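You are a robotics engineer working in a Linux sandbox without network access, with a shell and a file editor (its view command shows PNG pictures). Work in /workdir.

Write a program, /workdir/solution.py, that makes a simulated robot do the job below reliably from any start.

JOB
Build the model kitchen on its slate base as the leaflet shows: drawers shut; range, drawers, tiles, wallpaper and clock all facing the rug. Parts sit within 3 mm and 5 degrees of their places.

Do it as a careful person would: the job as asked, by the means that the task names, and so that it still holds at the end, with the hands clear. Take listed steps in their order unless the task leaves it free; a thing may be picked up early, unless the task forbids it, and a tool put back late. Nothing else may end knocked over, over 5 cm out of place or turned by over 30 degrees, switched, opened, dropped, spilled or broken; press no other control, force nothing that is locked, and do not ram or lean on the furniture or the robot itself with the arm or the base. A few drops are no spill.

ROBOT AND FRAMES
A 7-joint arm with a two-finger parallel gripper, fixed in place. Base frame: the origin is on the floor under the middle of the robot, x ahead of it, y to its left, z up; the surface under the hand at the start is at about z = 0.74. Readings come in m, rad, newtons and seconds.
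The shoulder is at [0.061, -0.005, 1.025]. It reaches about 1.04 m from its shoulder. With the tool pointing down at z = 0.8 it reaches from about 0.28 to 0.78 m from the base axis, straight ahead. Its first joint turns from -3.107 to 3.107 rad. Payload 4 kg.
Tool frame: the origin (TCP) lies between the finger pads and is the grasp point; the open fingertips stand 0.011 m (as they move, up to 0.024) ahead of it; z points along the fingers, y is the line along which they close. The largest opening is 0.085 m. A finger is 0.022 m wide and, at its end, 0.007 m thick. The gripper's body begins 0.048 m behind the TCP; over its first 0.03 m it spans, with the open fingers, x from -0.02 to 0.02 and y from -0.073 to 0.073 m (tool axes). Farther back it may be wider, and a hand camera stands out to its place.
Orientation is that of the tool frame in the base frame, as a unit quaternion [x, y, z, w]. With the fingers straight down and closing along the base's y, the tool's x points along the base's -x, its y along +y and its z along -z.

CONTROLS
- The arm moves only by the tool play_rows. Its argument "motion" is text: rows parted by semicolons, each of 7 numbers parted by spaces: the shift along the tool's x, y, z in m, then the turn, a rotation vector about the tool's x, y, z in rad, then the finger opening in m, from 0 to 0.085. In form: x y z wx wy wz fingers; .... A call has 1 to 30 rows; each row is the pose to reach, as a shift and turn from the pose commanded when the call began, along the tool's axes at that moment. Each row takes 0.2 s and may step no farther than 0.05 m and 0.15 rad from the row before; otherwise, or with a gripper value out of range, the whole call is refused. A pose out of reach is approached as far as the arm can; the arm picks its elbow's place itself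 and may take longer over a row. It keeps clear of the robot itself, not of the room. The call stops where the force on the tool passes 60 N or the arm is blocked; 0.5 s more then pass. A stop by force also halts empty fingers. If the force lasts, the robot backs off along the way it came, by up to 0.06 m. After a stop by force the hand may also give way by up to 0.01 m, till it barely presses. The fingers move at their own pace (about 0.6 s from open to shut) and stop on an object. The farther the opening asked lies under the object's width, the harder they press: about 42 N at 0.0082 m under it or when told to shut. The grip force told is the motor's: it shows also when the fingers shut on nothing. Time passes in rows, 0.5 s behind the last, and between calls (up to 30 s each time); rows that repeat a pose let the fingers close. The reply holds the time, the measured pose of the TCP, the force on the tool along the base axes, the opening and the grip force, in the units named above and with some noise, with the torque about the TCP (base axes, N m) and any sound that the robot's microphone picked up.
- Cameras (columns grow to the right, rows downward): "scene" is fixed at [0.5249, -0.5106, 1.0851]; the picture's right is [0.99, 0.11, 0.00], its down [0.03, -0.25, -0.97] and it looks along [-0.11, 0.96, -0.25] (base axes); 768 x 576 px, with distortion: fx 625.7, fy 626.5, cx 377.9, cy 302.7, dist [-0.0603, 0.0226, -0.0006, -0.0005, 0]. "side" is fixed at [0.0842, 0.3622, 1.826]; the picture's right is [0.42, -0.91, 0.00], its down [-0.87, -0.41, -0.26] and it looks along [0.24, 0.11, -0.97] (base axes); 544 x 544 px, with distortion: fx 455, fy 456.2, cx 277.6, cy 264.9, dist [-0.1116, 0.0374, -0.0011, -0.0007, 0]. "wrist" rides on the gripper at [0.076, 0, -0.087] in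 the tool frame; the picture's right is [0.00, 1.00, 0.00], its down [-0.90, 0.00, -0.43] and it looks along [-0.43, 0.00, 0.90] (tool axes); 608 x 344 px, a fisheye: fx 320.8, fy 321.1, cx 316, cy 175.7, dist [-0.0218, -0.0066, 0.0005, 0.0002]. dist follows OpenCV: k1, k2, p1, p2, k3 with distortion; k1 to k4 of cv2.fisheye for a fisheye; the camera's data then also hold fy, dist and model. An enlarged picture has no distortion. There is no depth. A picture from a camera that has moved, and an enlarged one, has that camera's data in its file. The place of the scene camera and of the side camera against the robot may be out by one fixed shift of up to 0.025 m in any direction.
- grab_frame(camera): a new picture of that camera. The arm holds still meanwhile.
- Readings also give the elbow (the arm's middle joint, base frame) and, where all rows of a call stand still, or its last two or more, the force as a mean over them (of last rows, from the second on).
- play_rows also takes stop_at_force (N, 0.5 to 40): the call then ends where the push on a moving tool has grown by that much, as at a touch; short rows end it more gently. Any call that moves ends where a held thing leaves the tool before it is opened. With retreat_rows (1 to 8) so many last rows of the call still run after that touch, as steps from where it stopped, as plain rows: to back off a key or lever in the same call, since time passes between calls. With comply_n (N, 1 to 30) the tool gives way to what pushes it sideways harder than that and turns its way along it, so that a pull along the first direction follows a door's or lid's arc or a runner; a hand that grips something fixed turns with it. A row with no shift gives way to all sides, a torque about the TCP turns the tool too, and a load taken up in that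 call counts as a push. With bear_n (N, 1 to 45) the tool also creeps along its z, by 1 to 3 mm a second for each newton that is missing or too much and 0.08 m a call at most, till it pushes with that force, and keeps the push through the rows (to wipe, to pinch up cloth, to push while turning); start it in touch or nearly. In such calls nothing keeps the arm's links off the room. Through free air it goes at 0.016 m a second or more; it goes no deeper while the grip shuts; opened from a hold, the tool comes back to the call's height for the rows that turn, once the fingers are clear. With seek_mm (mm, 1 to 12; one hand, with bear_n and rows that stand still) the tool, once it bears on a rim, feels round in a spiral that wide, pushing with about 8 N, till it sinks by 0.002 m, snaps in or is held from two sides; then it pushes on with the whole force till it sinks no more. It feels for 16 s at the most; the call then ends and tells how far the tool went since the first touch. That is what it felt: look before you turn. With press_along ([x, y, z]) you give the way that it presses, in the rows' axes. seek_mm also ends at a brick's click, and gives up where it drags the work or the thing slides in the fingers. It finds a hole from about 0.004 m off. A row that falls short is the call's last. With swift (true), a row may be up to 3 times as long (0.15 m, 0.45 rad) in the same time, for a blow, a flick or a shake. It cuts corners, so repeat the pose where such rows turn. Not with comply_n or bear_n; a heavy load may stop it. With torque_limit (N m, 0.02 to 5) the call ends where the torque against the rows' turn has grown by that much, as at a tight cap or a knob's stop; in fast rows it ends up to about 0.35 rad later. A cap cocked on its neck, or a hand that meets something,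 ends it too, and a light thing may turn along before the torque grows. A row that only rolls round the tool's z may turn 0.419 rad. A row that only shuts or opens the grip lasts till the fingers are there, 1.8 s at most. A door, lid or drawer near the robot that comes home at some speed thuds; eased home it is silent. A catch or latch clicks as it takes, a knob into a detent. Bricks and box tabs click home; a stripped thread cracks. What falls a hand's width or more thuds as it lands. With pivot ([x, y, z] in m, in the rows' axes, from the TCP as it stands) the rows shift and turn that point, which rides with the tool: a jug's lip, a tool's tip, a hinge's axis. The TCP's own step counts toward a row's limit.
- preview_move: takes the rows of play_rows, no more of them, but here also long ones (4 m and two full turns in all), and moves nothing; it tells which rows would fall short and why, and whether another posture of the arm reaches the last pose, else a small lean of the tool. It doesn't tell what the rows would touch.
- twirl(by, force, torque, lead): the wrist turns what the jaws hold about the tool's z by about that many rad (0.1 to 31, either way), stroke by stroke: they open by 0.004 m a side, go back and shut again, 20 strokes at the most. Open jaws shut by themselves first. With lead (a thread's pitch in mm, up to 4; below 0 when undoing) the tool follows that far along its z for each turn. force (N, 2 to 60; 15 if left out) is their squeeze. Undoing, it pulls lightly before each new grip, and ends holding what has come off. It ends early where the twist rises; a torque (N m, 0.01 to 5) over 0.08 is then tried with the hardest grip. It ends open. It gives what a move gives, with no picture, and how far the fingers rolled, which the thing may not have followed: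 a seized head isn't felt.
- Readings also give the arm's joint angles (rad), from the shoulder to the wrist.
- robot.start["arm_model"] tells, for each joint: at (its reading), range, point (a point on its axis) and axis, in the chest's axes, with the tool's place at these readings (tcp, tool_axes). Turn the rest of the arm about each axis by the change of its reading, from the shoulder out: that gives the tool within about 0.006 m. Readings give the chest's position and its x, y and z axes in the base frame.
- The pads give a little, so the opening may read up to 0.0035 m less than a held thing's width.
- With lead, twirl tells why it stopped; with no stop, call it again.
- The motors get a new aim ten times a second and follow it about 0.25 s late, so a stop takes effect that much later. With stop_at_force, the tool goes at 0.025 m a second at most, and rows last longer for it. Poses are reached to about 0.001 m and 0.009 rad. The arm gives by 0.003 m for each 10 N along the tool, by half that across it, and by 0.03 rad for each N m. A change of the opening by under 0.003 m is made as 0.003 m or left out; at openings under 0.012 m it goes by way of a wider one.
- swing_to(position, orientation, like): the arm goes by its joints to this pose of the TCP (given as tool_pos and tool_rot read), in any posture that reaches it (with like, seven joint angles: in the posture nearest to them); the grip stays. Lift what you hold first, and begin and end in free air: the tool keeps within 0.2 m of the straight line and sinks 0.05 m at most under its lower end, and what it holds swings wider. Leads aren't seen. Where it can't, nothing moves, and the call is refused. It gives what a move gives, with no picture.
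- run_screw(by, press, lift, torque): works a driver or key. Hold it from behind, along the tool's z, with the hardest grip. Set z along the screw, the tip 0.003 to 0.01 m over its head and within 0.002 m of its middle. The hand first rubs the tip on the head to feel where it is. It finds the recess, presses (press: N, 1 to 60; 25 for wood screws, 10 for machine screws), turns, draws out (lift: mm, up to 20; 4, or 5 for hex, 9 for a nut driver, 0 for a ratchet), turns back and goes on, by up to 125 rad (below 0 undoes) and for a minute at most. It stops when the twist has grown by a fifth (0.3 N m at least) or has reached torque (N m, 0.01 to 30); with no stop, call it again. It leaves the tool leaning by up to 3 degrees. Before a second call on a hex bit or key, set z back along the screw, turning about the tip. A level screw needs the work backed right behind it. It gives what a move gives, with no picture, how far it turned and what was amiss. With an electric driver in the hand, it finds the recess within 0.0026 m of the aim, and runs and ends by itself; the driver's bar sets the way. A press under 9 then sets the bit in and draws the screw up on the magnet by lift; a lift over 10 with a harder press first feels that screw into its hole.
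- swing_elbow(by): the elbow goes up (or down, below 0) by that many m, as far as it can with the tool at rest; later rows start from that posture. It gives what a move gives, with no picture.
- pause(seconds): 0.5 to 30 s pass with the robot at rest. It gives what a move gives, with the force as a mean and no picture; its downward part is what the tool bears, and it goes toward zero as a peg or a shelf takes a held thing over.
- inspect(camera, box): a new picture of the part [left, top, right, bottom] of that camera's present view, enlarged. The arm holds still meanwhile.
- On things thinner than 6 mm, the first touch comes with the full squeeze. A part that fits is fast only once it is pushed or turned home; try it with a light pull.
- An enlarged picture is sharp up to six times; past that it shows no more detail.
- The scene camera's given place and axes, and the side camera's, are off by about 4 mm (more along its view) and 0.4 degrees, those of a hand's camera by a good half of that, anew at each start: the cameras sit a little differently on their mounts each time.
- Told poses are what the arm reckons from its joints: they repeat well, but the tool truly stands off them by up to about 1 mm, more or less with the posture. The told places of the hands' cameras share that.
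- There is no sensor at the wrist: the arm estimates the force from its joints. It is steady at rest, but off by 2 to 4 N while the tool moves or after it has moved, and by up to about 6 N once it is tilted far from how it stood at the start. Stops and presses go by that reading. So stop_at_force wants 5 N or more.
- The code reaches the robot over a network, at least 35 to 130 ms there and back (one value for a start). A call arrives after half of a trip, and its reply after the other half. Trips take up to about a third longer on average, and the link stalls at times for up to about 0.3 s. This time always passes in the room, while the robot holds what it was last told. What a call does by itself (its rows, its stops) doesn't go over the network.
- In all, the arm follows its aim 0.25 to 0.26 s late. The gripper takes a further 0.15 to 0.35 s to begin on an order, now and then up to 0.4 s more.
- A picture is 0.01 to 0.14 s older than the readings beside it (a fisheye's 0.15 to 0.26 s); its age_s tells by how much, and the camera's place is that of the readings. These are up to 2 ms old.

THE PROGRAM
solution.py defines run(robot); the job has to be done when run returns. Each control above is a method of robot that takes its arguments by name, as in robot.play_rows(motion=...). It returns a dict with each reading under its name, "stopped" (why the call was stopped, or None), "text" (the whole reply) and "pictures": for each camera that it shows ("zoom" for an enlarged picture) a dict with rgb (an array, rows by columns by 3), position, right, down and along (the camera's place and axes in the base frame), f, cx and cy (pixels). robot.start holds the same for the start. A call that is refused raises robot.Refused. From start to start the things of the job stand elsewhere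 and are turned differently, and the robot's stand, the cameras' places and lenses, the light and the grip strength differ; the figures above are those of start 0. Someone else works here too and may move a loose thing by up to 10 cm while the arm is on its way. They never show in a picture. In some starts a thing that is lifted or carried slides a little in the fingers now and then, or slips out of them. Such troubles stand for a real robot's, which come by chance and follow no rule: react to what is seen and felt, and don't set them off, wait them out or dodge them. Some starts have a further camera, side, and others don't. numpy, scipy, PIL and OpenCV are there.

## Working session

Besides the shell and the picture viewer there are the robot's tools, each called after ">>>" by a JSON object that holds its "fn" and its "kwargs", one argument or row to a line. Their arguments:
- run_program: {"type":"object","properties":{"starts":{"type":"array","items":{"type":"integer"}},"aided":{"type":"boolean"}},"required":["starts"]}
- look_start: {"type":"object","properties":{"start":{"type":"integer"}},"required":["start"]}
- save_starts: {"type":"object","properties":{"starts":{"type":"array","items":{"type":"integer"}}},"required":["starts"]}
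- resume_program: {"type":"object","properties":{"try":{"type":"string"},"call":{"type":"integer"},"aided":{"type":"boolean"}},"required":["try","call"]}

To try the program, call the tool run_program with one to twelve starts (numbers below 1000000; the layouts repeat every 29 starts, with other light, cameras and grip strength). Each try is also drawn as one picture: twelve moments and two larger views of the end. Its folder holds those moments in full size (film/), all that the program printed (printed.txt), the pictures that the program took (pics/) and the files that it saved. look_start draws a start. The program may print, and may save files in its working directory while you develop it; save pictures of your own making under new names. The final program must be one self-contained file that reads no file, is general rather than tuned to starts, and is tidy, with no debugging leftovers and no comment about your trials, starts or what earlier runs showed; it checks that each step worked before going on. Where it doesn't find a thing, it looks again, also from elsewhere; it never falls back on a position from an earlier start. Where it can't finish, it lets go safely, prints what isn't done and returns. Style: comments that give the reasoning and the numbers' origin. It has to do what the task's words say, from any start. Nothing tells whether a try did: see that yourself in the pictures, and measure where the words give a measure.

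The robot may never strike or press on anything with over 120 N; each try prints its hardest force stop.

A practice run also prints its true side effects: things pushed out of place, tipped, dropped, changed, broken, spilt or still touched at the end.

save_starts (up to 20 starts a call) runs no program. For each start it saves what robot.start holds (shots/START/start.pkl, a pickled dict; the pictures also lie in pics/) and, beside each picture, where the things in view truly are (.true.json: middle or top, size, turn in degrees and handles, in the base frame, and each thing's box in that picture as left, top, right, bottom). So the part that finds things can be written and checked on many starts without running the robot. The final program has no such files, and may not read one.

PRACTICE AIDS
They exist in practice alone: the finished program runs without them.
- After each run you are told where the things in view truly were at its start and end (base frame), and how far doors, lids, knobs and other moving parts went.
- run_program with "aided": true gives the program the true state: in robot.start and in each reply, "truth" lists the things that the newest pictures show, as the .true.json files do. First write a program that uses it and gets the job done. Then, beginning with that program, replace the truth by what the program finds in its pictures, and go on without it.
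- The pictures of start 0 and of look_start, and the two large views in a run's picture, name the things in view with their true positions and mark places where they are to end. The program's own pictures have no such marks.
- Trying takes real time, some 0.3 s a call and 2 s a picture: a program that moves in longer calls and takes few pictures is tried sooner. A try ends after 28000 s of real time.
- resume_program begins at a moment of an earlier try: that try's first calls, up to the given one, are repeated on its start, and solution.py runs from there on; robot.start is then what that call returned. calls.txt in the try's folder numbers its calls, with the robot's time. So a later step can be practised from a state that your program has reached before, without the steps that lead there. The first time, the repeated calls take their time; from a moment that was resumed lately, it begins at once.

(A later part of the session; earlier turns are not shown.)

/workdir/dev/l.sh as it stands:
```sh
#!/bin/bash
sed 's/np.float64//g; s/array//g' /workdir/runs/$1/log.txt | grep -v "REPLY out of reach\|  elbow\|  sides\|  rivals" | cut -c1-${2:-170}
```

View /workdir/view/a.png

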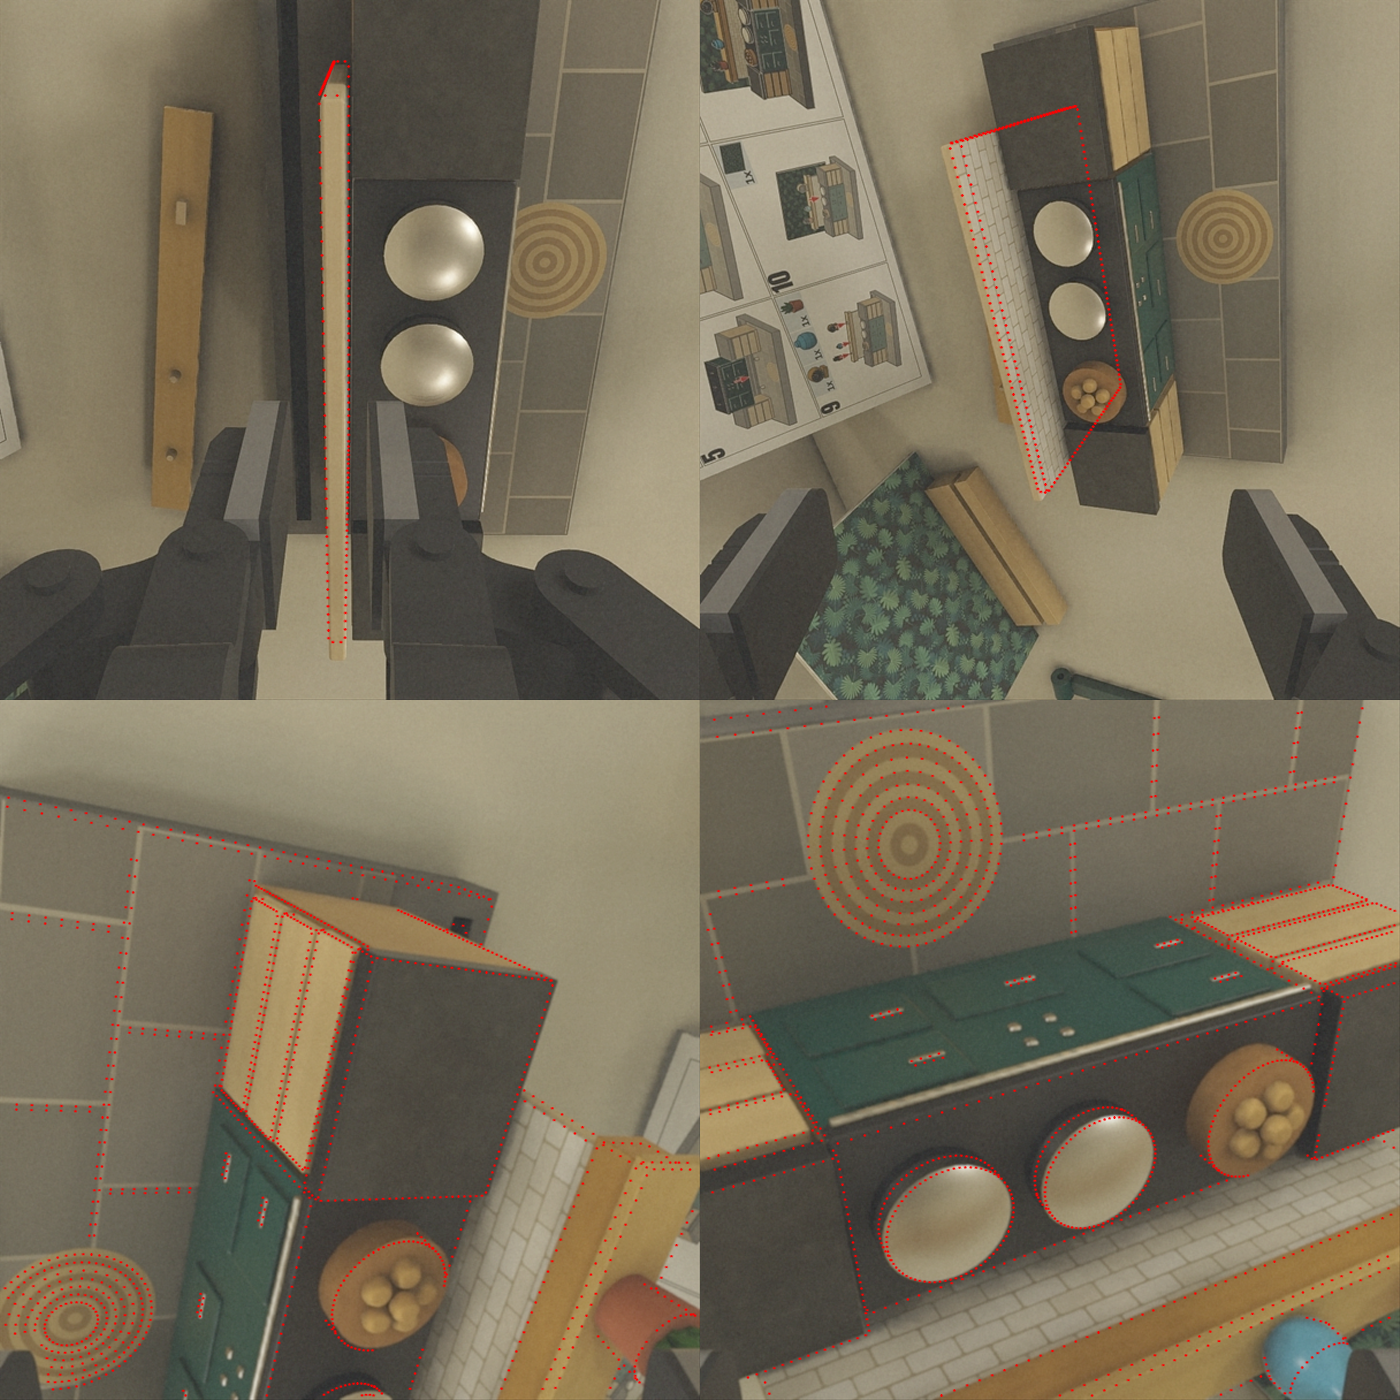

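```bash
cd /workdir; dev/l.sh 046_start7 200 | grep -A3 -B3 "UNFOLD" | grep -v "fit#\|marks" | sed -n '1,32p'; dev/l.sh 046_start7 150 | awk '/=== 14/{f=1} f' | grep "panel#\|touched\|REGRIP\|TROUBLE\|corner\|gripped" | head -40
```

```text
[510] BUILT 2 drawer [-0.4   0.05  0.  ] 0.2
[510] CHECKPOINT 2 373
[510] === 3 drawer
[510] UNFOLD [1.318, 0.463, -0.29, 2.232, -1.682, -0.483, 1.026]
[512]   REPLY stops so far 1
[523]   REPLY stops so far 1
[525]   REPLY stops so far 1
--
[882] BUILT 5 drawer [-0.24  0.18  0.  ] -0.1
[882] CHECKPOINT 5 648
[882] === 6 drawer
[882] UNFOLD [0.012, 1.171, -1.684, 2.477, 1.759, 1.417, -1.794]
[884]   REPLY stops so far 1
[890]   REPLY stops so far 1
[892]   REPLY stops so far 1
--
[957] BUILT 6 drawer [-0.66 -0.24  0.  ] -0.2
[957] CHECKPOINT 6 716
[957] === 7 drawer
[957] UNFOLD [0.908, 0.257, 0.021, 2.478, -0.407, -0.12, 0.312]
[960]   REPLY stops so far 1
[963]   REPLY stops so far 1
[965]   REPLY stops so far 1
--
[1034] BUILT 7 drawer [-1.32 -0.62  0.  ] 0.6
[1034] CHECKPOINT 7 785
[1034] === 8 worktop
[1034] UNFOLD [1.141, 0.188, 0.29, 2.459, 0.469, -0.026, -0.559]
[1036]   REPLY stops so far 1
[1038]   REPLY stops so far 1
[1040]   REPLY stops so far 1
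[1516] TROUBLE the arm cannot unfold
[1526] TROUBLE the arm cannot unfold
[1575]   gripped 6.7 7.0623580652110265 5.7 [ 0.1  -1.47  0.78]
[1578]   panel#269 0.85 130 [-0.   -0.06  0.  ] [ 0.99 -0.08 -0.01] 6.4
[1581]   panel#270 0.78 124 [ 0.   -0.06  0.  ] [-1.53 -0.36 -0.07] 5.9
[1583]   touched [ 0.12  0.22 -3.16] [-1.5  -0.74  2.78]
[1585]   touched [-0.35  0.08 -3.36] [-2.59 -0.47  3.12]
[1587]   touched [ 0.13 -0.51 -3.41] [-2.17 -0.73  4.03]
[1588]   touched [-0.19 -0.2  -3.47] [-2.   -1.38  4.92]
[1593]   gripped 5.9 6.0 20.8 [-1.26 -0.49  2.19]
[1596]   panel#271 0.87 112 [ 0.    0.03 -0.  ] [-0.07 -2.01  0.04] 5.9
[1606]   panel#272 0.86 112 [ 0.   -0.02  0.  ] [ 0.06 -0.01 -0.04] 5.9
[1611]   touched [-0.66  1.8   0.38] [-2.9   0.32  6.18]
[1613]   panel#274 0.85 109 [ 0.  0. -0.] [-0.06 -1.11 -0.04] 5.9
[1618]   touched [-0.16  2.    2.38] [-2.45  0.09  8.37]
[1620]   panel#276 0.88 112 [ 0. -0. -0.] [ 0.07 -1.19  0.02] 5.9
[1627]   touched [0.5  0.17 3.16] [-0.71 -1.58 -0.84]
[1628]   panel#278 0.89 115 [ 0. -0. -0.] [-0.03 -1.17 -0.  ] 5.9
[1634]   touched [0.03 2.01 2.27] [-2.19  0.61  9.91]
[1636]   panel#280 0.91 118 [ 0.    0.01 -0.  ] [ 0.03 -0.99 -0.02] 5.9
[1641]   touched [-1.28  2.16  2.55] [-4.1  -0.52  8.88]
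[1643]   panel#282 0.93 120 [ 0.    0.02 -0.  ] [ 0.01 -0.97 -0.03] 5.9
[1648]   touched [-0.61  2.31  2.02] [-3.3   0.96  8.17]
[1650]   panel#284 0.95 123 [ 0.    0.03 -0.  ] [-0.03 -0.98 -0.02] 5.9
[1651] TROUBLE the tile panel keeps sliding in the fingers
[1656]   panel#285 0.92 123 [ 0.    0.05 -0.  ] [-0.02 -0.08 -0.01] 5.9
[1660]   touched [-1.68  2.72  2.22] [-3.02  0.    8.62]
[1662]   panel#287 0.96 125 [ 0.   -0.02 -0.  ] [-0.01 -0.96 -0.01] 5.9
[1667]   touched [-0.92  1.31  1.66] [-2.53  0.48  7.49]
[1669]   panel#289 0.96 128 [ 0.   -0.01  0.  ] [ 0.04 -1.01 -0.04] 5.9
[1674]   touched [0.43 1.58 1.84] [-2.71 -1.33  8.13]
[1676]   panel#291 0.97 129 [-0.    0.01 -0.  ] [-0.07 -0.59  0.02] 5.9
[1676] REGRIP 2.4138494350856905 11.073326652269662
[1681]   gripped 5.9 6.0 21.1 [-1.69 -0.73  0.15]
[1686]   touched [-0.16  0.08 -1.08] [-1.19 -2.11  6.48]
[1688]   panel#293 0.96 109 [ 0.    0.05 -0.  ] [-0.1  -0.6  -0.07] 5.9
[1694]   panel#295 0.96 109 [ 0.   -0.01  0.  ] [ 0.14 -0.03 -0.02] 5.9
[1695]   corner [-2.71  0.57 19.36] [-0.02  1.58  0.37]
[1768]   gripped 19.3 19.8 16.7 [-0.69 -1.27  0.04]
[1869]   gripped 18.5 19.0 15.7 [-0.35 -0.39  0.79]
```

```bash
cd /workdir; dev/l.sh 046_start5 150 | awk -F'[][]' '$2>=660 && $2<=870' | grep -v "marks\|CHECK" | head -60
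```

```text
[664]   fit#83 drawer 0.70 850 [ 0.17 -0.85 -0.  ] 0.1 
[664]   fit#83 drawer 0.46 850 [ 0.13 -0.73  0.  ] 0.2 
[664]   fit#83 drawer 0.81 421 [ 0.4  -0.67 -0.  ] 0.3 
[664]   fit#83 scone board 0.83 188 [ 0.21 -0.46  0.  ] 0.0 
[664]   fit#83 clock 0.77 84 [ 0.38 -0.3  -0.  ] -0.7 
[664] plan drawer 0.75 [  0.   -21.5   21.97] [ 0.  0. -1.] 0.0636 0.0666
[669]   fit#84 drawer 0.88 435 [0.06 0.07 0.  ] 0.1 
[669]   fit#84 drawer 0.88 435 [0.06 0.07 0.  ] 0.1 
[672]   fit#85 drawer 0.81 430 [ 0.35 -0.01  0.  ] 0.1 
[672]   fit#85 drawer 0.82 865 [ 0.13 -0.    0.  ] 0.0 
[674]   fit#86 drawer 0.78 425 [-0.16  0.17  0.  ] 0.3 
[674]   fit#86 drawer 0.79 1290 [-0.02  0.03  0.  ] 0.0 
[676]   gripped 54.8 54.6 37.2 [-0.03 -0.57  0.19]
[677]   fit#87 drawer 0.78 415 [-0.82 -0.74  0.  ] -0.2 
[678]   low way (29, (0.036))
[688]   held#88 0.79
[689]   fit#89 carcass 0.80 167 [-0.05  0.31  0.  ] 0.1 
[691]   held#90 0.68
[692]   fit#91 carcass 0.77 328 [-0.13  0.09  0.  ] -0.0 
[694]   held#92 0.66
[695]   fit#93 carcass 0.76 483 [-0.05  0.01  0.  ] -0.0 
[697]   fit#94 carcass 0.68 176 [-0.17 -0.24  0.  ] -0.0 
[697]   inside 0.003 [ 0.69 -0.1   0.26] [-0.36  0.57 -0.2 ]
[700]   fit#95 carcass 0.61 213 [-0.14  0.07  0.  ] 0.6 
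[700]   inside 0.009 [-0.47 -0.23  0.56] [-0.65 -0.52 -0.92]
[702]   fit#96 carcass 0.72 280 [ 0.25 -0.14  0.  ] 0.4 
[702]   inside 0.023 [ 0.43  0.24 -0.33] [-0.93 -0.62 -0.2 ]
[708]   fit#97 drawer 0.35 258 [-0.65 -0.09 -0.  ] 1.7 
[708] TROUBLE the drawer has not stayed in the carcass
[712] UNFOLD [0.323, 0.405, -0.255, 2.323, 0.307, -0.086, -0.059]
[771] hunt#102 drawer 0.55 -> 0.70 [ 96.73 -21.94  13.25] up [0.   0.21 0.98]
[771] === 5 drawer
[825]   fit#106 drawer 0.77 527 [ 0.02 -0.23  0.18] -0.0 
[825]   fit#106 drawer 0.45 605 [-0.93 -1.04  0.21] 0.1 
[825] stage drawer 0.68 [ 0.   -0.17 -0.98] 0 [-0.    0.21  0.98] [0. 0. 1.]
[836]   fit#107 drawer 0.96 216 [-0.03  0.67  1.  ] 0.2 
[836]   fit#107 drawer 0.96 216 [-0.03  0.67  1.  ] 0.2 
[838]   fit#108 drawer 0.93 170 [-0.1  -0.32 -0.1 ] 0.1 
[838]   fit#108 drawer 0.93 385 [0.11 0.02 0.41] 0.1 
[841]   fit#109 drawer 0.97 57 [ 0.19  0.21 -0.03] -0.0 
[841]   fit#109 drawer 0.92 443 [-0.03 -0.06 -0.28] 0.0 
[843]   gripped 54.8 54.6 32.0 [-0.02 -0.45 -0.17]
[844]   fit#110 drawer 0.93 57 [-1.29  0.84 -0.09] -0.6 
[844]   low way (35, (0.057))
[856]   held#111 0.07
[856] TROUBLE the drawer does not show in the fingers
[857] let down drawer
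[857]   low way (4, (0.0))
[862]   REPLY stopped in row 14 the force on the tool changed by as much as was asked; the commanded pose now lies on the row's line, as far along as 
[862]   short stopped in row 14: the force on the tool changed by as much as was asked; the commanded pose now lies on the row's line, as far along as
[865] TROUBLE the drawer has been let down as it hung
```

```bash
cd /workdir; ls; ls dev; wc -l src/*; cat dev/head.py; cat dev/sol_std.py
```

```text
dev
pics
runs
shots
solution.py
src
src_044
src_045
start0
view
MS.pkl
__pycache__
base.py
d1.py
d2.py
d3.py
d4.py
d5.py
d6.py
ed.py
fit.py
g1.py
h1.py
head.py
l.sh
l1.py
l2.py
lib.py
m1.py
m2.py
m3.py
m4.py
m5.py
m6.py
m7.py
m8.py
make.py
meas.py
mem.py
mont.py
my.py
offline.py
p1.py
p2.py
p3.py
r.sh
rect.py
roc.pkl
roc.py
roc2.pkl
roc2.py
s1.py
s2.py
sol_drop.py
sol_std.py
sol_stock.py
t.py
t1.py
t2.py
t3.py
top.py
v.py
v1.py
v2.py
vv.py
x008.py
     8 src/0_head.txt
   182 src/a_geom.py
   160 src/b_arm.py
   313 src/c_view.py
   157 src/d_parts.py
   216 src/e_world.py
   142 src/f_find.py
   306 src/g_scout.py
   123 src/h_grasp.py
   331 src/i_hand.py
   195 src/j_build.py
   360 src/k_panel.py
   301 src/l_job.py
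    15 src/m_run.py
  2809 total
exec(open('/workdir/dev/lib.py').read())
START=int(os.getcwd().split('start')[-1]); LOG=open('log.txt','w'); ROBOT=[]
def log(*a):
    print(f"[{ROBOT[0].arm.reply['time_s']:.0f}]" if ROBOT else '',*a,file=LOG,flush=True)
def dump(b):
    pickle.dump(dict(pics=SAVED,M=b.arm.mount,B=b.base and b.base.T,things=[(t.kind.name,t.T,t.place) for t in b.world.things],fences=b.world.fences,tones=b.table_tones),open('log.pkl','wb'))
NAME={'model unit carcass':CARCASS,'model drawer':DRAWER,'model worktop':WORKTOP,'model range':RANGE,'model scone board':SCONES,'model hotplate lid':LID,'model tile panel':TILES,'model wallpaper wall':WALL}
def compare(b):
    out=[]
    for t in truth(START):
        k=NAME[t['name']]; c=np.array(t['centre'][:2]); m=min(b.world.all(k),key=lambda x:np.linalg.norm(x.centre[:2]-c),default=None)
        if m is None: out.append(k.name[:4]+' MISSING'); continue
        d=np.linalg.norm(m.centre[:2]-c)/MM; a=wrap((yaw_of(m.T)-t['yaw']*DEG)*k.turns)/max(k.turns,1)/DEG
        if d>2.5 or abs(a)>2: out.append(f"{k.name[:4]} {d:.1f}mm {a:.0f}deg")
    log('COMPARE',out)
class Counted:
    """counts calls so that checkpoints can be resumed"""
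    def __init__(s,r,n=0): s.r=r; s.n=n; s.start=r.start; s.Refused=r.Refused
    def __getattr__(s,k):
        f=getattr(s.r,k)
        def g(**kw):
            s.n+=1; return f(**kw)
        return g
KINDS={k.name:k for k in list(globals().values()) if isinstance(k,Kind)}
def checkpoint(b,name):
    a=b.arm; th=b.world.things
    st=dict(n=b.robot.n,things=[(t.kind.name,{k:v for k,v in t.__dict__.items() if k not in('kind','shape','support')},th.index(t.support) if getattr(t,'support',None) else None) for t in th],fences=b.world.fences,table=b.world.table,
            arm={k:getattr(a,k) for k in('lens','mount','offset','aim','grip','reply')},start=b.robot.start,
            b={k:v for k,v in b.__dict__.items() if k not in('robot','arm','world','base','held','trace')})
    pickle.dump(st,open(f'cp_{name}.pkl','wb')); log('CHECKPOINT',name,b.robot.n)
def restore(cls,robot,path):
    st=pickle.load(open('/workdir/runs/'+path,'rb')); r=Counted(robot,st['n']); r.start=st['start']; b=cls(r); ROBOT.append(b)
    b.arm.__dict__.update(st['arm']); b.arm.note(st['arm']['reply']); b.__dict__.update(st['b']); b.world.fences=st['fences']; b.world.table=st.get('table',st['b'].get('table'))
    for n,d,_ in st['things']:
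        t=b.world.add(KINDS.get(n) or Kind("scene camera", Shape([box(-80, 80, -80, 80, -350, 80)], step=20)),None); t.__dict__.update(d)
    for t,(_,_,k) in zip(b.world.things,st['things']):
        if k is not None: t.support=b.world.things[k]
    b.base=b.world.all(BASE)[0]
    return b
def snap(b,name,X,half=0.16,cam='scene'):
    p=b.robot.start['pictures'][cam]; d=X-p['position']; z=d@p['along']
    u=np.array([d@p['right'],d@p['down']])/z*p['f']+[p['cx'],p['cy']]; s=half/z*p['f']; W=np.array(p['rgb'].shape[1::-1])
    u=np.clip(u,s,W-s); r=b.robot.inspect(camera=cam,box=[int(v) for v in (*(u-s),*(u+s))])
    cv2.imwrite(f'my_{name}.png',r['pictures']['zoom']['rgb'][...,::-1])
def wobble(b,thing,place,width):
    T0=b.arm.aim; tg=b.base.T@place.T; side=np.sign((inv(tg)@T0)[0,0])
    def top():
        v=b.arm.picture(apply(b.arm.tool,(0.03,0,0.0)),0.035); X=np.array([[side*thing.shape.hi[0]-side*0.012,0,thing.shape.hi[2] if thing.kind in IN_RACK else 0.0173]])
        sh=thing.shape.weighted((np.abs(thing.shape.p[:,2]-X[0,2])<1e-4).astype(int))
        f=max((refine(sh,tg@flat(0,y*MM,0),[v],(1,0.7,0.5),(0.1*MM,MM,0,0,0,0.003)) for y in np.arange(-5,5.1,1)),key=lambda f:f.share)
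        return round((inv(tg)@f.T)[1,3]/MM,2),round(f.share,2)
    log('WOBBLE first',top(),'hand',apply(inv(tg),b.arm.tool[:3,3])[1]/MM)
    for off in (0,1.2,-1.2,2.2,-2.2,0):
        b.arm.set_grip(width-2*MM)
        b.move([moved(T0,tg[:3,1]*(off+2)*MM),moved(T0,tg[:3,1]*off*MM)] if off==0 else [moved(T0,tg[:3,1]*off*MM)],pressing=True) if 0 else b.move([moved(T0,tg[:3,1]*off*MM)],pressing=True)
        a=top(); b.arm.set_grip(width+14*MM); c=top(); b.arm.pause(3); log('WOBBLE',off,'held',a,'free',c,'later',top())
_log=log; TROUBLES=[0]
def log(*a):
    _log(*a); TROUBLES[0]+=bool(a) and a[0]=='TROUBLE'
    if ROBOT and a and (a[0]=='TROUBLE' or str(a[0]).startswith('hunt')) and (ROBOT[0].arm.reply['time_s']>LIMIT[0] or TROUBLES[0]>LIMIT[1] or 'nowhere' in str(a[1:])): raise SystemError('dev abort')
LIMIT=[4500,12]
exec(open('/workdir/dev/head.py').read())
def run(robot):
    b=Builder(Counted(robot)); ROBOT.append(b)
    try:
        b.take_stock(); compare(b); checkpoint(b,'stock'); del SAVED[:]
        b.build_all(); log('DONE')
    except Exception: log(traceback.format_exc())
    try: b.let_go()
    except Exception: log(traceback.format_exc())
    log('CPU',round(time.process_time())); dump(b)
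```

```bash
cd /workdir; cat src/k_panel.py
```

```text
# ---------------------------------------------------------------- the two panels

RACK_SLOT_DEPTH, RACK_SLOT_WIDTH = 18.5 * MM, 8 * MM
# The camera is 76 mm off the pads. Gripped this near to its end, a panel shows it that end down to the foot.
FROM_END, NIP = 58 * MM, 5.5 * MM
SLOT_TRIES = np.array([0, 0.4, -0.4, 0.8, -0.8, 1.3, -1.3]) * MM  # a slot is 0.6 mm wider than its panel
PANEL_ROOM = 9 * MM  # by which the fingers open wider than a panel


def panel_grasp(kind, side, depth, skew=0.0):
    """The tool's pose on a panel's top edge, near the end on that side, and the gap that the panel fills.

    Fingers that lean forward by `skew` touch it with just the front pad's tip and along the back of its top.
    """
    length, half, height = kind.shape.hi
    lean, width = turn(EX * skew), 2 * half * np.cos(skew) + depth * np.sin(skew)
    tip = np.array([side * (length - FROM_END), -half, height - depth]) + lean @ EY * width / 2
    R = lean @ np.c_[side * EX, -side * EY, -EZ]
    return pose(tip - R[:, 2] * fingertip(width), R), width


def nip_depth(kind, skew):
    """The depth at which the back pad overlaps the panel by NIP."""
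    return (NIP + 2 * kind.shape.hi[1] * np.sin(skew)) / np.cos(skew)


class PanelFitter(Fitter):
    """Draws the panels from their rack and sets them into the base."""

    nipped = False  # whether the held panel still has its foot in the rack
    first_grasp = None  # the tool's pose on the held panel before any sliding

    def fits_hand(self, poses, opening, *but):
        return all(joints(T) is not None for T in poses) and self.world.clearance([(hand(opening), T) for T in poses], 0.004, but) > 2.5 * MM

    def fit_racked(self, panel, views, reaches=CLOSE_FIT):
        """Measures the rack and a panel in it, which may lean either way in its slot."""
        rack = self.world.all(RACK)[0]
        fit = self.fit(rack, views, reaches=reaches)
        if fit.share > SEEN and fit.length > 0.15 and not self.on_base(panel):
            panel.T, rack.T = fit.T @ inv(rack.T) @ panel.T, fit.T
        fit = self.fit(panel, views, reaches=reaches)
        if fit.share < SEEN:
            raise Lost(panel, "has been moved")
        panel.T = fit.T

    def study_rack(self, panel):
        self.fit_racked(panel, self.slant_views(panel), (8, 6, 5, 4, 3) + CLOSE_FIT)

    def grip_point(self):
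        """The point of the held panel in the middle of what the pads cover."""
        tip = apply(inv(self.hold), EZ * fingertip(self.arm.opening))
        return np.array([tip[0], 0, (tip[2] + self.held.shape.hi[2]) / 2])

    def measure_panel(self, nipped=False):
        """Finds the held panel's pose in the fingers; tells whether it has moved between the pads.

        Edge-on, only its top and its near end show. Their long edges give its pose across the pads, and the
        short one at its foot tells how far its weight has swung it. How far it has slid takes a touch to tell.
        """
        (length, _, height), side = self.held.shape.hi, np.sign(self.hold[0, 0])
        view = self.arm.picture(apply(self.arm.tool @ self.hold, (side * (length - 0.015), 0, 0.75 * height)), 0.04)
        if not self.holding():
            raise Trouble(f"the {self.held.kind.name} has slipped out of the fingers")
        grip = pose(self.grip_point())
        shape, before = transformed(self.held.shape, inv(grip)), view.tool @ self.hold @ grip
        shape.grazing = 0.0
        top, end = shape.p[:, 2] > shape.hi[2] - 0.1 * MM, side * shape.p[:, 0] > (side * shape.corners[:, 0]).max() - 0.1 * MM
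        toe = end & (shape.p[:, 2] < shape.lo[2] + 0.1 * MM)
        if nipped:  # its foot is still in the rack, and it is seen aslant with its pattern beside the edges
            shape, slack = shape.weighted(np.where(toe, 4, top != end)), (0, MM, 0, 0.02, 0.006, 0.005)
            fit = max((refine(shape, before @ pose(EY * y * MM) @ spin(EX * lean * DEG), [view], (2, 1.2, 0.7, 0.5), slack)
                       for y in (0, -1) for lean in np.arange(-3, 3.1)), key=lambda fit: fit.evidence)
        else:
            foot, shape, across = shape.weighted(np.where(toe, 4, end & ~top)), shape.weighted(1 * (top != end)), (0, 0.3 * MM, 0, 0.02, 0, 0.005)
            T, twists = refine(shape, before, [view], (2.5, 1.2, 0.7), across).T, np.arange(-5, 13, 0.2)
            fits = [refine(foot, T @ spin(EY * -side * twist * DEG), [view], (0.7,), np.zeros(6)) for twist in twists]
            T = fits[np.argmax([fit.evidence / MM - 0.5 * abs(twist) for fit, twist in zip(fits, twists)])].T
            fit = refine(shape, refine(foot, T, [view], (0.7, 0.5), (0, 0, 0, 0, 0.003, 0)).T, [view], (0.7, 0.5, 0.5), across)
        D = inv(before) @ fit.T
        log(f"  panel#{len(SAVED) - 1} {fit.share:.2f} {fit.length / MM:.0f}", D[:3, 3] / MM, turn_of(D) / DEG, round(self.arm.opening / MM, 1))  # DEV
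        SAVED[-1].setdefault("fits", []).append((self.held.kind.name, fit.T @ inv(grip)))  # DEV
        SAVED[-1]["hold"] = self.hold  # DEV
        if fit.share > SEEN:
            self.hold = inv(view.tool) @ fit.T @ inv(grip)
        elif not nipped:
            raise Trouble(f"the {self.held.kind.name} does not show in the fingers")
        return abs(turn_of(D)[1]) > 0.8 * DEG

    def touch_down(self, T):
        """Presses the held panel onto what it stands on at that pose, which tells how deep in the fingers it is.

        Returns whether the arm was held up; in a weak grip the panel may slide up the fingers instead.
        """
        for _ in range(4):
            self.way_back.append(self.arm.aim)
            stopped = not self.arm.follow([moved(self.arm.aim, -self.error(T) - EZ * 3.5 * MM)], 0.004, True, stop_at_force=1.5 * TOUCH)
            self.arm.pause()
            above = self.error(T)[2]
            log("  touched", self.error(T) / MM, self.arm.force)  # DEV
            self.hold = self.hold @ pose(EZ * -above)
            if stopped or above > -2.5 * MM:
                return True
        return False

    def reach_round(self, panel, G, opening):
        """Brings the open fingers round the racked panel, along their own direction, and looks again on the way."""
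        self.arm.grip, views = opening, []
        self.go(panel.T @ G @ pose(EZ * -0.06))
        for back in (0.035, 0.0):
            views.append(self.picture(apply(panel.T, G[:3, 3] + 0.03 * (G[:3, 0] - EZ)), 0.07))
            self.fit_racked(panel, views)
            self.enter(panel.T @ G @ pose(EZ * -back), **({} if back else {"stop_at_force": TOUCH}))

    def grip_panel(self, panel, G, width, squeeze):
        self.arm.set_grip(width - squeeze)
        self.arm.pause()
        log("  gripped", round(self.arm.opening / MM, 1), width / MM, self.arm.reply["grasp_force"], self.arm.force)  # DEV
        if self.arm.opening < width - 2.5 * MM:
            raise Lost(panel, "is not in the fingers")
        self.world.things.remove(panel)
        self.held, self.hold, self.width, self.way_back, self.first_grasp = panel, inv(G), 2 * panel.shape.hi[1], [], G

    def draw(self, upright):
        """Lifts the held panel out of its slot. It would wedge there, and take the rack along, if it leant by over 2 degrees."""
        top = self.held.shape.hi * [0, 0, 1]
        shift = apply(upright, top) - apply(self.arm.aim @ self.hold, top)
        self.move([moved(self.arm.aim, shift + EZ * z) for z in (0.002, RACK_SLOT_DEPTH + 0.005)], stride=0.004)

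    def stand_out(self, panel, upright, side, depth):
        """Gets a panel into a deep grip that fingers parallel to it cannot get to in the rack.

        Leaning fingers twist it the more the deeper they grip. So they only nip its edge, and draw it up
        and forward until it leans in the mouth of its slot. That holds its foot while they slide down it.
        """
        kind, half = panel.kind, panel.shape.hi[1]

        def notched(lean, inside=1.0, short=0.0):
            """Leaning over the slot's front rim, that far into the slot, or `short` of as far as it then goes."""
            inside = min(inside, (RACK_SLOT_WIDTH - 2 * half * np.cos(lean)) / np.sin(lean) - short)
            return upright @ pose((0, -RACK_SLOT_WIDTH / 2, RACK_SLOT_DEPTH), turn(EX * lean)) @ pose((0, half, -inside))

        def nip_fits(skew):
            G, width = panel_grasp(kind, side, nip_depth(kind, skew), skew)
            return self.fits_hand([panel.T @ G @ pose(EZ * -0.06), panel.T @ G, moved(upright @ G, EZ * 0.015)], width + PANEL_ROOM, panel)

        def slide_fits(lean):
            poses = [moved(notched(lean) @ panel_grasp(kind, side, d)[0], EZ * z) for d in (NIP, depth) for z in (0, 0.015)]
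            return self.fits_hand(poses, 2 * half + PANEL_ROOM, panel)

        skew = next(filter(nip_fits, np.arange(6, 45) * DEG), None)
        freed = next(filter(slide_fits, np.arange(18, 26) * DEG), None)  # at less the tile panel would slip back down
        if skew is None or freed is None:
            raise Trouble(f"no way to take the {kind.name}")
        lean = freed + 2 * DEG
        log("  nip", side, skew / DEG, lean / DEG)  # DEV
        G, width = panel_grasp(kind, side, nip_depth(kind, skew), skew)
        self.reach_round(panel, G, width + PANEL_ROOM)
        self.grip_panel(panel, G, width, width - 2 * half + 3 * MM)
        tilt, self.nipped = 0.0, True
        for stage in ([(1 * DEG, 17 * MM), (2 * DEG, 10 * MM), (3.5 * DEG, 6 * MM)], [(lean / 2, 4.5 * MM), (lean, 4.5 * MM)]):
            way = []
            for angle, inside in stage:
                # The nip is a hinge, and the fingers come parallel to the panel as that leans.
                self.hold = self.hold @ about(self.grip_point(), EX * skew * (angle - tilt) / lean)
                way.append(notched(angle, inside, MM) @ inv(self.hold))
                tilt = angle
            self.way_back += [self.arm.aim] + way[:-1]
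            self.move(way, stride=0.005, pressing=True)
            self.measure_panel(nipped=True)
            log("  notch", self.error(notched(angle, inside, MM)) @ upright[:3, :3] / MM, turn_of(inv(notched(angle)) @ self.arm.tool @ self.hold) / DEG, self.arm.force)  # DEV
        self.touch_down(notched(lean))
        snap(self, kind.name[:4] + "a", upright[:3, 3] + EZ * 0.08)  # DEV
        self.release(2 * half + PANEL_ROOM)
        G, width = panel_grasp(kind, side, depth)
        self.way_back, self.nipped = [], False
        self.move([notched(lean) @ G], stride=0.008)
        snap(self, kind.name[:4] + "b", upright[:3, 3] + EZ * 0.08)  # DEV
        self.grip_panel(panel, G, width, SQUEEZE)
        self.move([notched(freed, 4 * MM) @ G, moved(notched(freed) @ G, EZ * 0.015)], stride=0.004, pressing=True)
        self.measure_panel()
        snap(self, kind.name[:4] + "c", upright[:3, 3] + EZ * 0.08)  # DEV

    def fetch_panel(self, place):
        kind, rack, target = place.kind, self.world.all(RACK)[0], self.target(place)
        panel = self.world.all(kind)[0]
        self.arm.tag = "panel"  # DEV
        self.study_rack(panel)
        upright = panel.T if self.on_base(panel) else rack.T @ pose((inv(rack.T) @ panel.T)[0, 3] * EX + IN_RACK[kind][:3, 3])
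        # The end nearer to the robot first; the deeper the grip, the more it can slide before the panel is lost.
        sides = sorted((1, -1), key=lambda side: polar(moved(upright, side * 0.05 * upright[:3, 0]))[1])
        for side, depth in itertools.product(sides, np.arange(32, 15, -4) * MM):
            G, width = panel_grasp(kind, side, depth)
            if self.fits_hand([target @ G, moved(target @ G, EZ * 0.05)], width + PANEL_ROOM, panel):
                break
        else:
            raise Trouble(f"no way to set the {kind.name} in")
        log("plan", kind.name, side, depth)  # DEV
        if self.on_base(panel) or self.fits_hand([panel.T @ G, moved(panel.T @ G, EZ * 0.06)], width + PANEL_ROOM, panel):
            self.reach_round(panel, G, width + PANEL_ROOM)
            self.grip_panel(panel, G, width, SQUEEZE)
            self.measure_panel()
            self.draw(upright)
        else:
            self.stand_out(panel, upright, side, depth)
        return panel

    def rack_group(self):
        rack = self.world.all(RACK)[0]
        return [rack] + [panel for panel in self.loose(*IN_RACK) if gap(*panel.body, *rack.body, 0.01) < 5 * MM and panel.T[2, 2] > 0.9]

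    def swing(self, side, angle):
        """How the rack moves when that end of it is pulled forward: friction holds a point 40 mm beyond its middle."""
        return about(apply(self.world.all(RACK)[0].T, (-side * 0.04, 0.021, 0)), EZ * -side * angle)

    def rack_hook(self, side, angle):
        """A way to swing the rack: with the fingers round an end of the wall, low down, where that juts out of it."""
        group, wall, length = self.rack_group(), self.world.all(WALL)[0], WALL.shape.hi[0] / MM
        ends = [(EY, box(side * (length - 14), side * length, -3.5, 3.5, z - 7, z + 7)) for z in (40, 55, 70)]
        for grasp in grasps(WALL, [EZ], SKEWS[4:-4], ends):
            T, opening = wall.T @ grasp.G, grasp.openings[0]
            way = [self.swing(side, s * angle) @ T for s in (0.33, 0.67, 1)]
            if self.fits_hand([T @ pose(EZ * -0.06), T], opening, wall) and gap(hand(opening), T, *wall.body, 3 * MM) >= 3 * MM:
                if self.fits_hand(way + [way[-1] @ pose(EZ * -0.06)], opening, *group):
                    return grasp
        return None

    def swing_rack(self, side, angle):
        wall = self.world.all(WALL)[0]
        self.arm.tag = "drag"  # DEV
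        self.study_rack(wall)
        grasp = self.rack_hook(side, angle)
        if grasp is None:
            raise Trouble("no way to move the rack")
        log("swing rack", side, angle / DEG, grasp.G[:3, 3] / MM, grasp.G[:3, 2], grasp.skew / DEG)  # DEV
        self.reach_round(wall, grasp.G, grasp.openings[0])
        self.arm.set_grip(grasp.openings[1] - 3 * MM)
        D, self.way_back = self.swing(side, angle), []
        self.move([self.swing(side, s * angle) @ self.arm.aim for s in (0.33, 0.67, 1)], stride=0.005, pressing=True, stop_at_force=2 * TOUCH)
        log("  swung", self.arm.force)  # DEV
        snap(self, f"drag{len(SAVED)}", wall.T[:3, 3] + EZ * 0.08)  # DEV
        for thing in self.rack_group():
            thing.T = D @ thing.T
        self.arm.set_grip(grasp.openings[0])
        self.move([self.arm.aim @ pose(EZ * -0.06)])
        self.arm.grip = WIDE_OPEN
        self.find_group(self.rack_group())
        self.study_rack(wall)

    def slanted(self, place, corner, depth, along, slant=1.0):
        """The pose of a long part whose corner is `depth` into the slot and `along` it, and whose other end is 6 mm higher."""
        side = np.sign(corner[0])
        return self.target(place) @ flat(side * along, 0, place.sink - depth) @ about(corner, EY * slant * 3 * MM / corner[0])

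    def fit_slotted(self, thing, place, views):
        """Measures a long part in its slot; either end of it may be up to the slot's depth too high."""
        T, length = self.target(place), thing.shape.hi[0]
        rises = [(0, 0), (1, 1)] + [pair for rise in (0.33, 0.67, 1) for pair in ((0, rise), (rise, 0))]
        poses = [T @ pose(EZ * place.sink * (left + right) / 2, turn(EY * place.sink * (left - right) / (2 * length))) @ spin(EX * lean * DEG)
                 for left, right in rises for lean in ((-1.5, 0, 1.5) if thing.kind in IN_RACK else (0,))]
        slack = MM, 0.5 * MM if thing.kind in IN_RACK else 2 * MM, 1.5 * MM, 0.01, 0.01, 0.005
        fit = max((refine(thing.shape, U, views, (3,) + CLOSE_FIT, slack, self.world.bodies(thing), blur=BLUR) for U in poses),
                  key=lambda fit: fit.share)
        log(f"  slotted#{len(SAVED) - 1} {fit.share:.2f} {fit.length / MM:.0f}", (inv(T) @ fit.T)[:3, 3] / MM, turn_of(inv(T) @ fit.T) / DEG)  # DEV
        SAVED[-1].setdefault("fits", []).append((thing.kind.name, fit.T))  # DEV
        return fit

    def slant_views(self, thing):
        """Views of a long part from the front left and the front right."""
        self.arm.grip, X = WIDE_OPEN, apply(thing.T, 0.6 * thing.shape.hi * EZ)
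        return self.looks((around(X, 0.04), 0.33, EZ + thing.T[:3, :3] @ (side, -0.9, 0), 0.17, [thing]) for side in (-0.5, 0.5))

    def ease_in(self, place, corner, along, beyond):
        """Sets a long part in, one corner first and `along` short of the slot's end.

        Aiming `beyond` its place, the corner slides up to that end, so that the other one clears the rim.
        """
        thing, last = self.held, self.slanted(place, corner, 4 * MM, along)
        self.feel_in(last, 4 * MM, np.outer(SLOT_TRIES, last[:3, 1]))
        start = moved(self.arm.aim, -last[:3, 0] * (self.error(last) @ last[:3, 0]))
        for depth, along, slant in ((4 * MM, beyond, 1), (7 * MM, beyond, 0.7), (9 * MM, beyond / 2, 0.3), (place.sink, 0, 0)):
            T = self.slanted(place, corner, min(depth, place.sink), along, slant)
            self.enter(T @ inv(last) @ start, stride=0.002, pressing=True)
            self.arm.pause()
            log("  ease", round(depth / MM), self.error(T) @ T[:3, :3] / MM, turn_of(inv(T) @ self.arm.tool @ self.hold) / DEG, self.arm.force)  # DEV
            if self.error(T)[2] > 1.5 * MM + 0.15 * depth:
                snap(self, thing.kind.name[:4] + "stuck", T[:3, 3] + EZ * 0.05)  # DEV
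                raise Trouble(f"the {thing.kind.name} stuck on its way in")
        self.release(self.arm.opening + PANEL_ROOM)
        # It may have turned in the fingers with one end up on the rim, which shows only from the side.
        views = self.rise(thing)
        fit = self.fit_slotted(thing, place, views + self.slant_views(thing))
        snap(self, thing.kind.name[:4], self.base.T[:3, 3] + EZ * 0.08)  # DEV
        if fit.share < SEEN:
            raise Lost(thing, "did not stay where it was put", True)
        thing.T = fit.T
        if apply(inv(self.target(place)) @ fit.T, np.outer((1, -1), corner))[:, 2].max() > 2.5 * MM:
            raise Trouble(f"the {thing.kind.name} is not all the way in")

    def stand(self, T):
        """Stands the held panel on the base at that pose, which tells how deep it is in the fingers, and lifts it again.

        Tells whether it stood level; if not, the push has turned it between the pads.
        """
        panel = self.held
        self.steer(moved(T, EZ * 0.012))
        if not self.touch_down(T):
            raise Trouble(f"the {panel.kind.name} finds no footing")
        standing = self.arm.tool
        self.steer(moved(T, EZ * 0.005))
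        self.way_back = []
        if self.measure_panel():
            self.hold = self.hold @ pose(EZ * (T[2, 3] - lowest([(panel.shape, standing @ self.hold)])))
            return False
        far, angle = apart(inv(self.hold), self.first_grasp)
        if far > 7 * MM or angle > 6 * DEG:  # little is left of the grip, so it stands between the loose fingers while they take a new one
            log("REGRIP", far / MM, angle / DEG)  # DEV
            self.steer(T, pressing=True)
            self.release(self.width + 4 * MM)
            self.move([pose(np.r_[panel.T[:2, 3], T[2, 3]], T[:3, :3]) @ self.first_grasp], stride=0.005)
            self.grip_panel(panel, self.first_grasp, self.width, SQUEEZE)
            return False
        return True

    def slot_in(self, place):
        """Sets a panel into the base. The picture shows its corner and the slot side by side."""
        corner, views, along = np.sign(self.hold[0, 0]) * self.held.shape.hi * EX, [], -3 * MM
        self.arm.tag = "slot"  # DEV
        behind = flat(0, 7.5 * MM, place.sink)  # on the strip of the base behind the slot

        def measure_base():
            views.append(self.picture(apply(self.target(place), 0.7 * corner + EZ * place.sink), 0.09))
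            self.shift(self.base, self.fit(self.base, views).T)

        self.go(moved(self.target(place) @ behind, EZ * 0.014) @ inv(self.hold))
        self.measure_panel()
        for _ in range(6):
            measure_base()
            if self.stand(self.target(place) @ behind):
                self.square_up(self.slanted(place, corner, -0.004, along))
                measure_base()
                if not self.measure_panel():
                    self.steer(self.slanted(place, corner, -0.003, along))
                    log("  corner", apply(inv(self.target(place)) @ self.arm.tool @ self.hold, corner) / MM - corner / MM, turn_of(inv(self.target(place)) @ self.arm.tool @ self.hold) / DEG)  # DEV
                    return self.ease_in(place, corner, along, 1.8 * MM)
            self.enter(moved(self.arm.aim, EZ * 0.008))
        raise Trouble(f"the {self.held.kind.name} keeps sliding in the fingers")

    def cap(self, place, plan):
        """Sets the mantel on the tile panel. It hides that from above, so the panel is measured from in front."""
        self.arm.tag = "mantel"  # DEV
        corner, along = np.sign(self.hold[0, 0]) * TILES.shape.hi * EX, 2 * MM
        front = -self.target(place)[:3, 1]
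        self.approach(place, np.eye(4), [EZ * (place.sink + height) + front * 0.022 for height in (0.025, 0.008)])
        self.square_up(self.slanted(place, corner, -0.006, along))
        self.check_hold()
        self.steer(self.slanted(place, corner, -0.003, along))
        self.ease_in(place, corner, along, -0.8 * MM)
```

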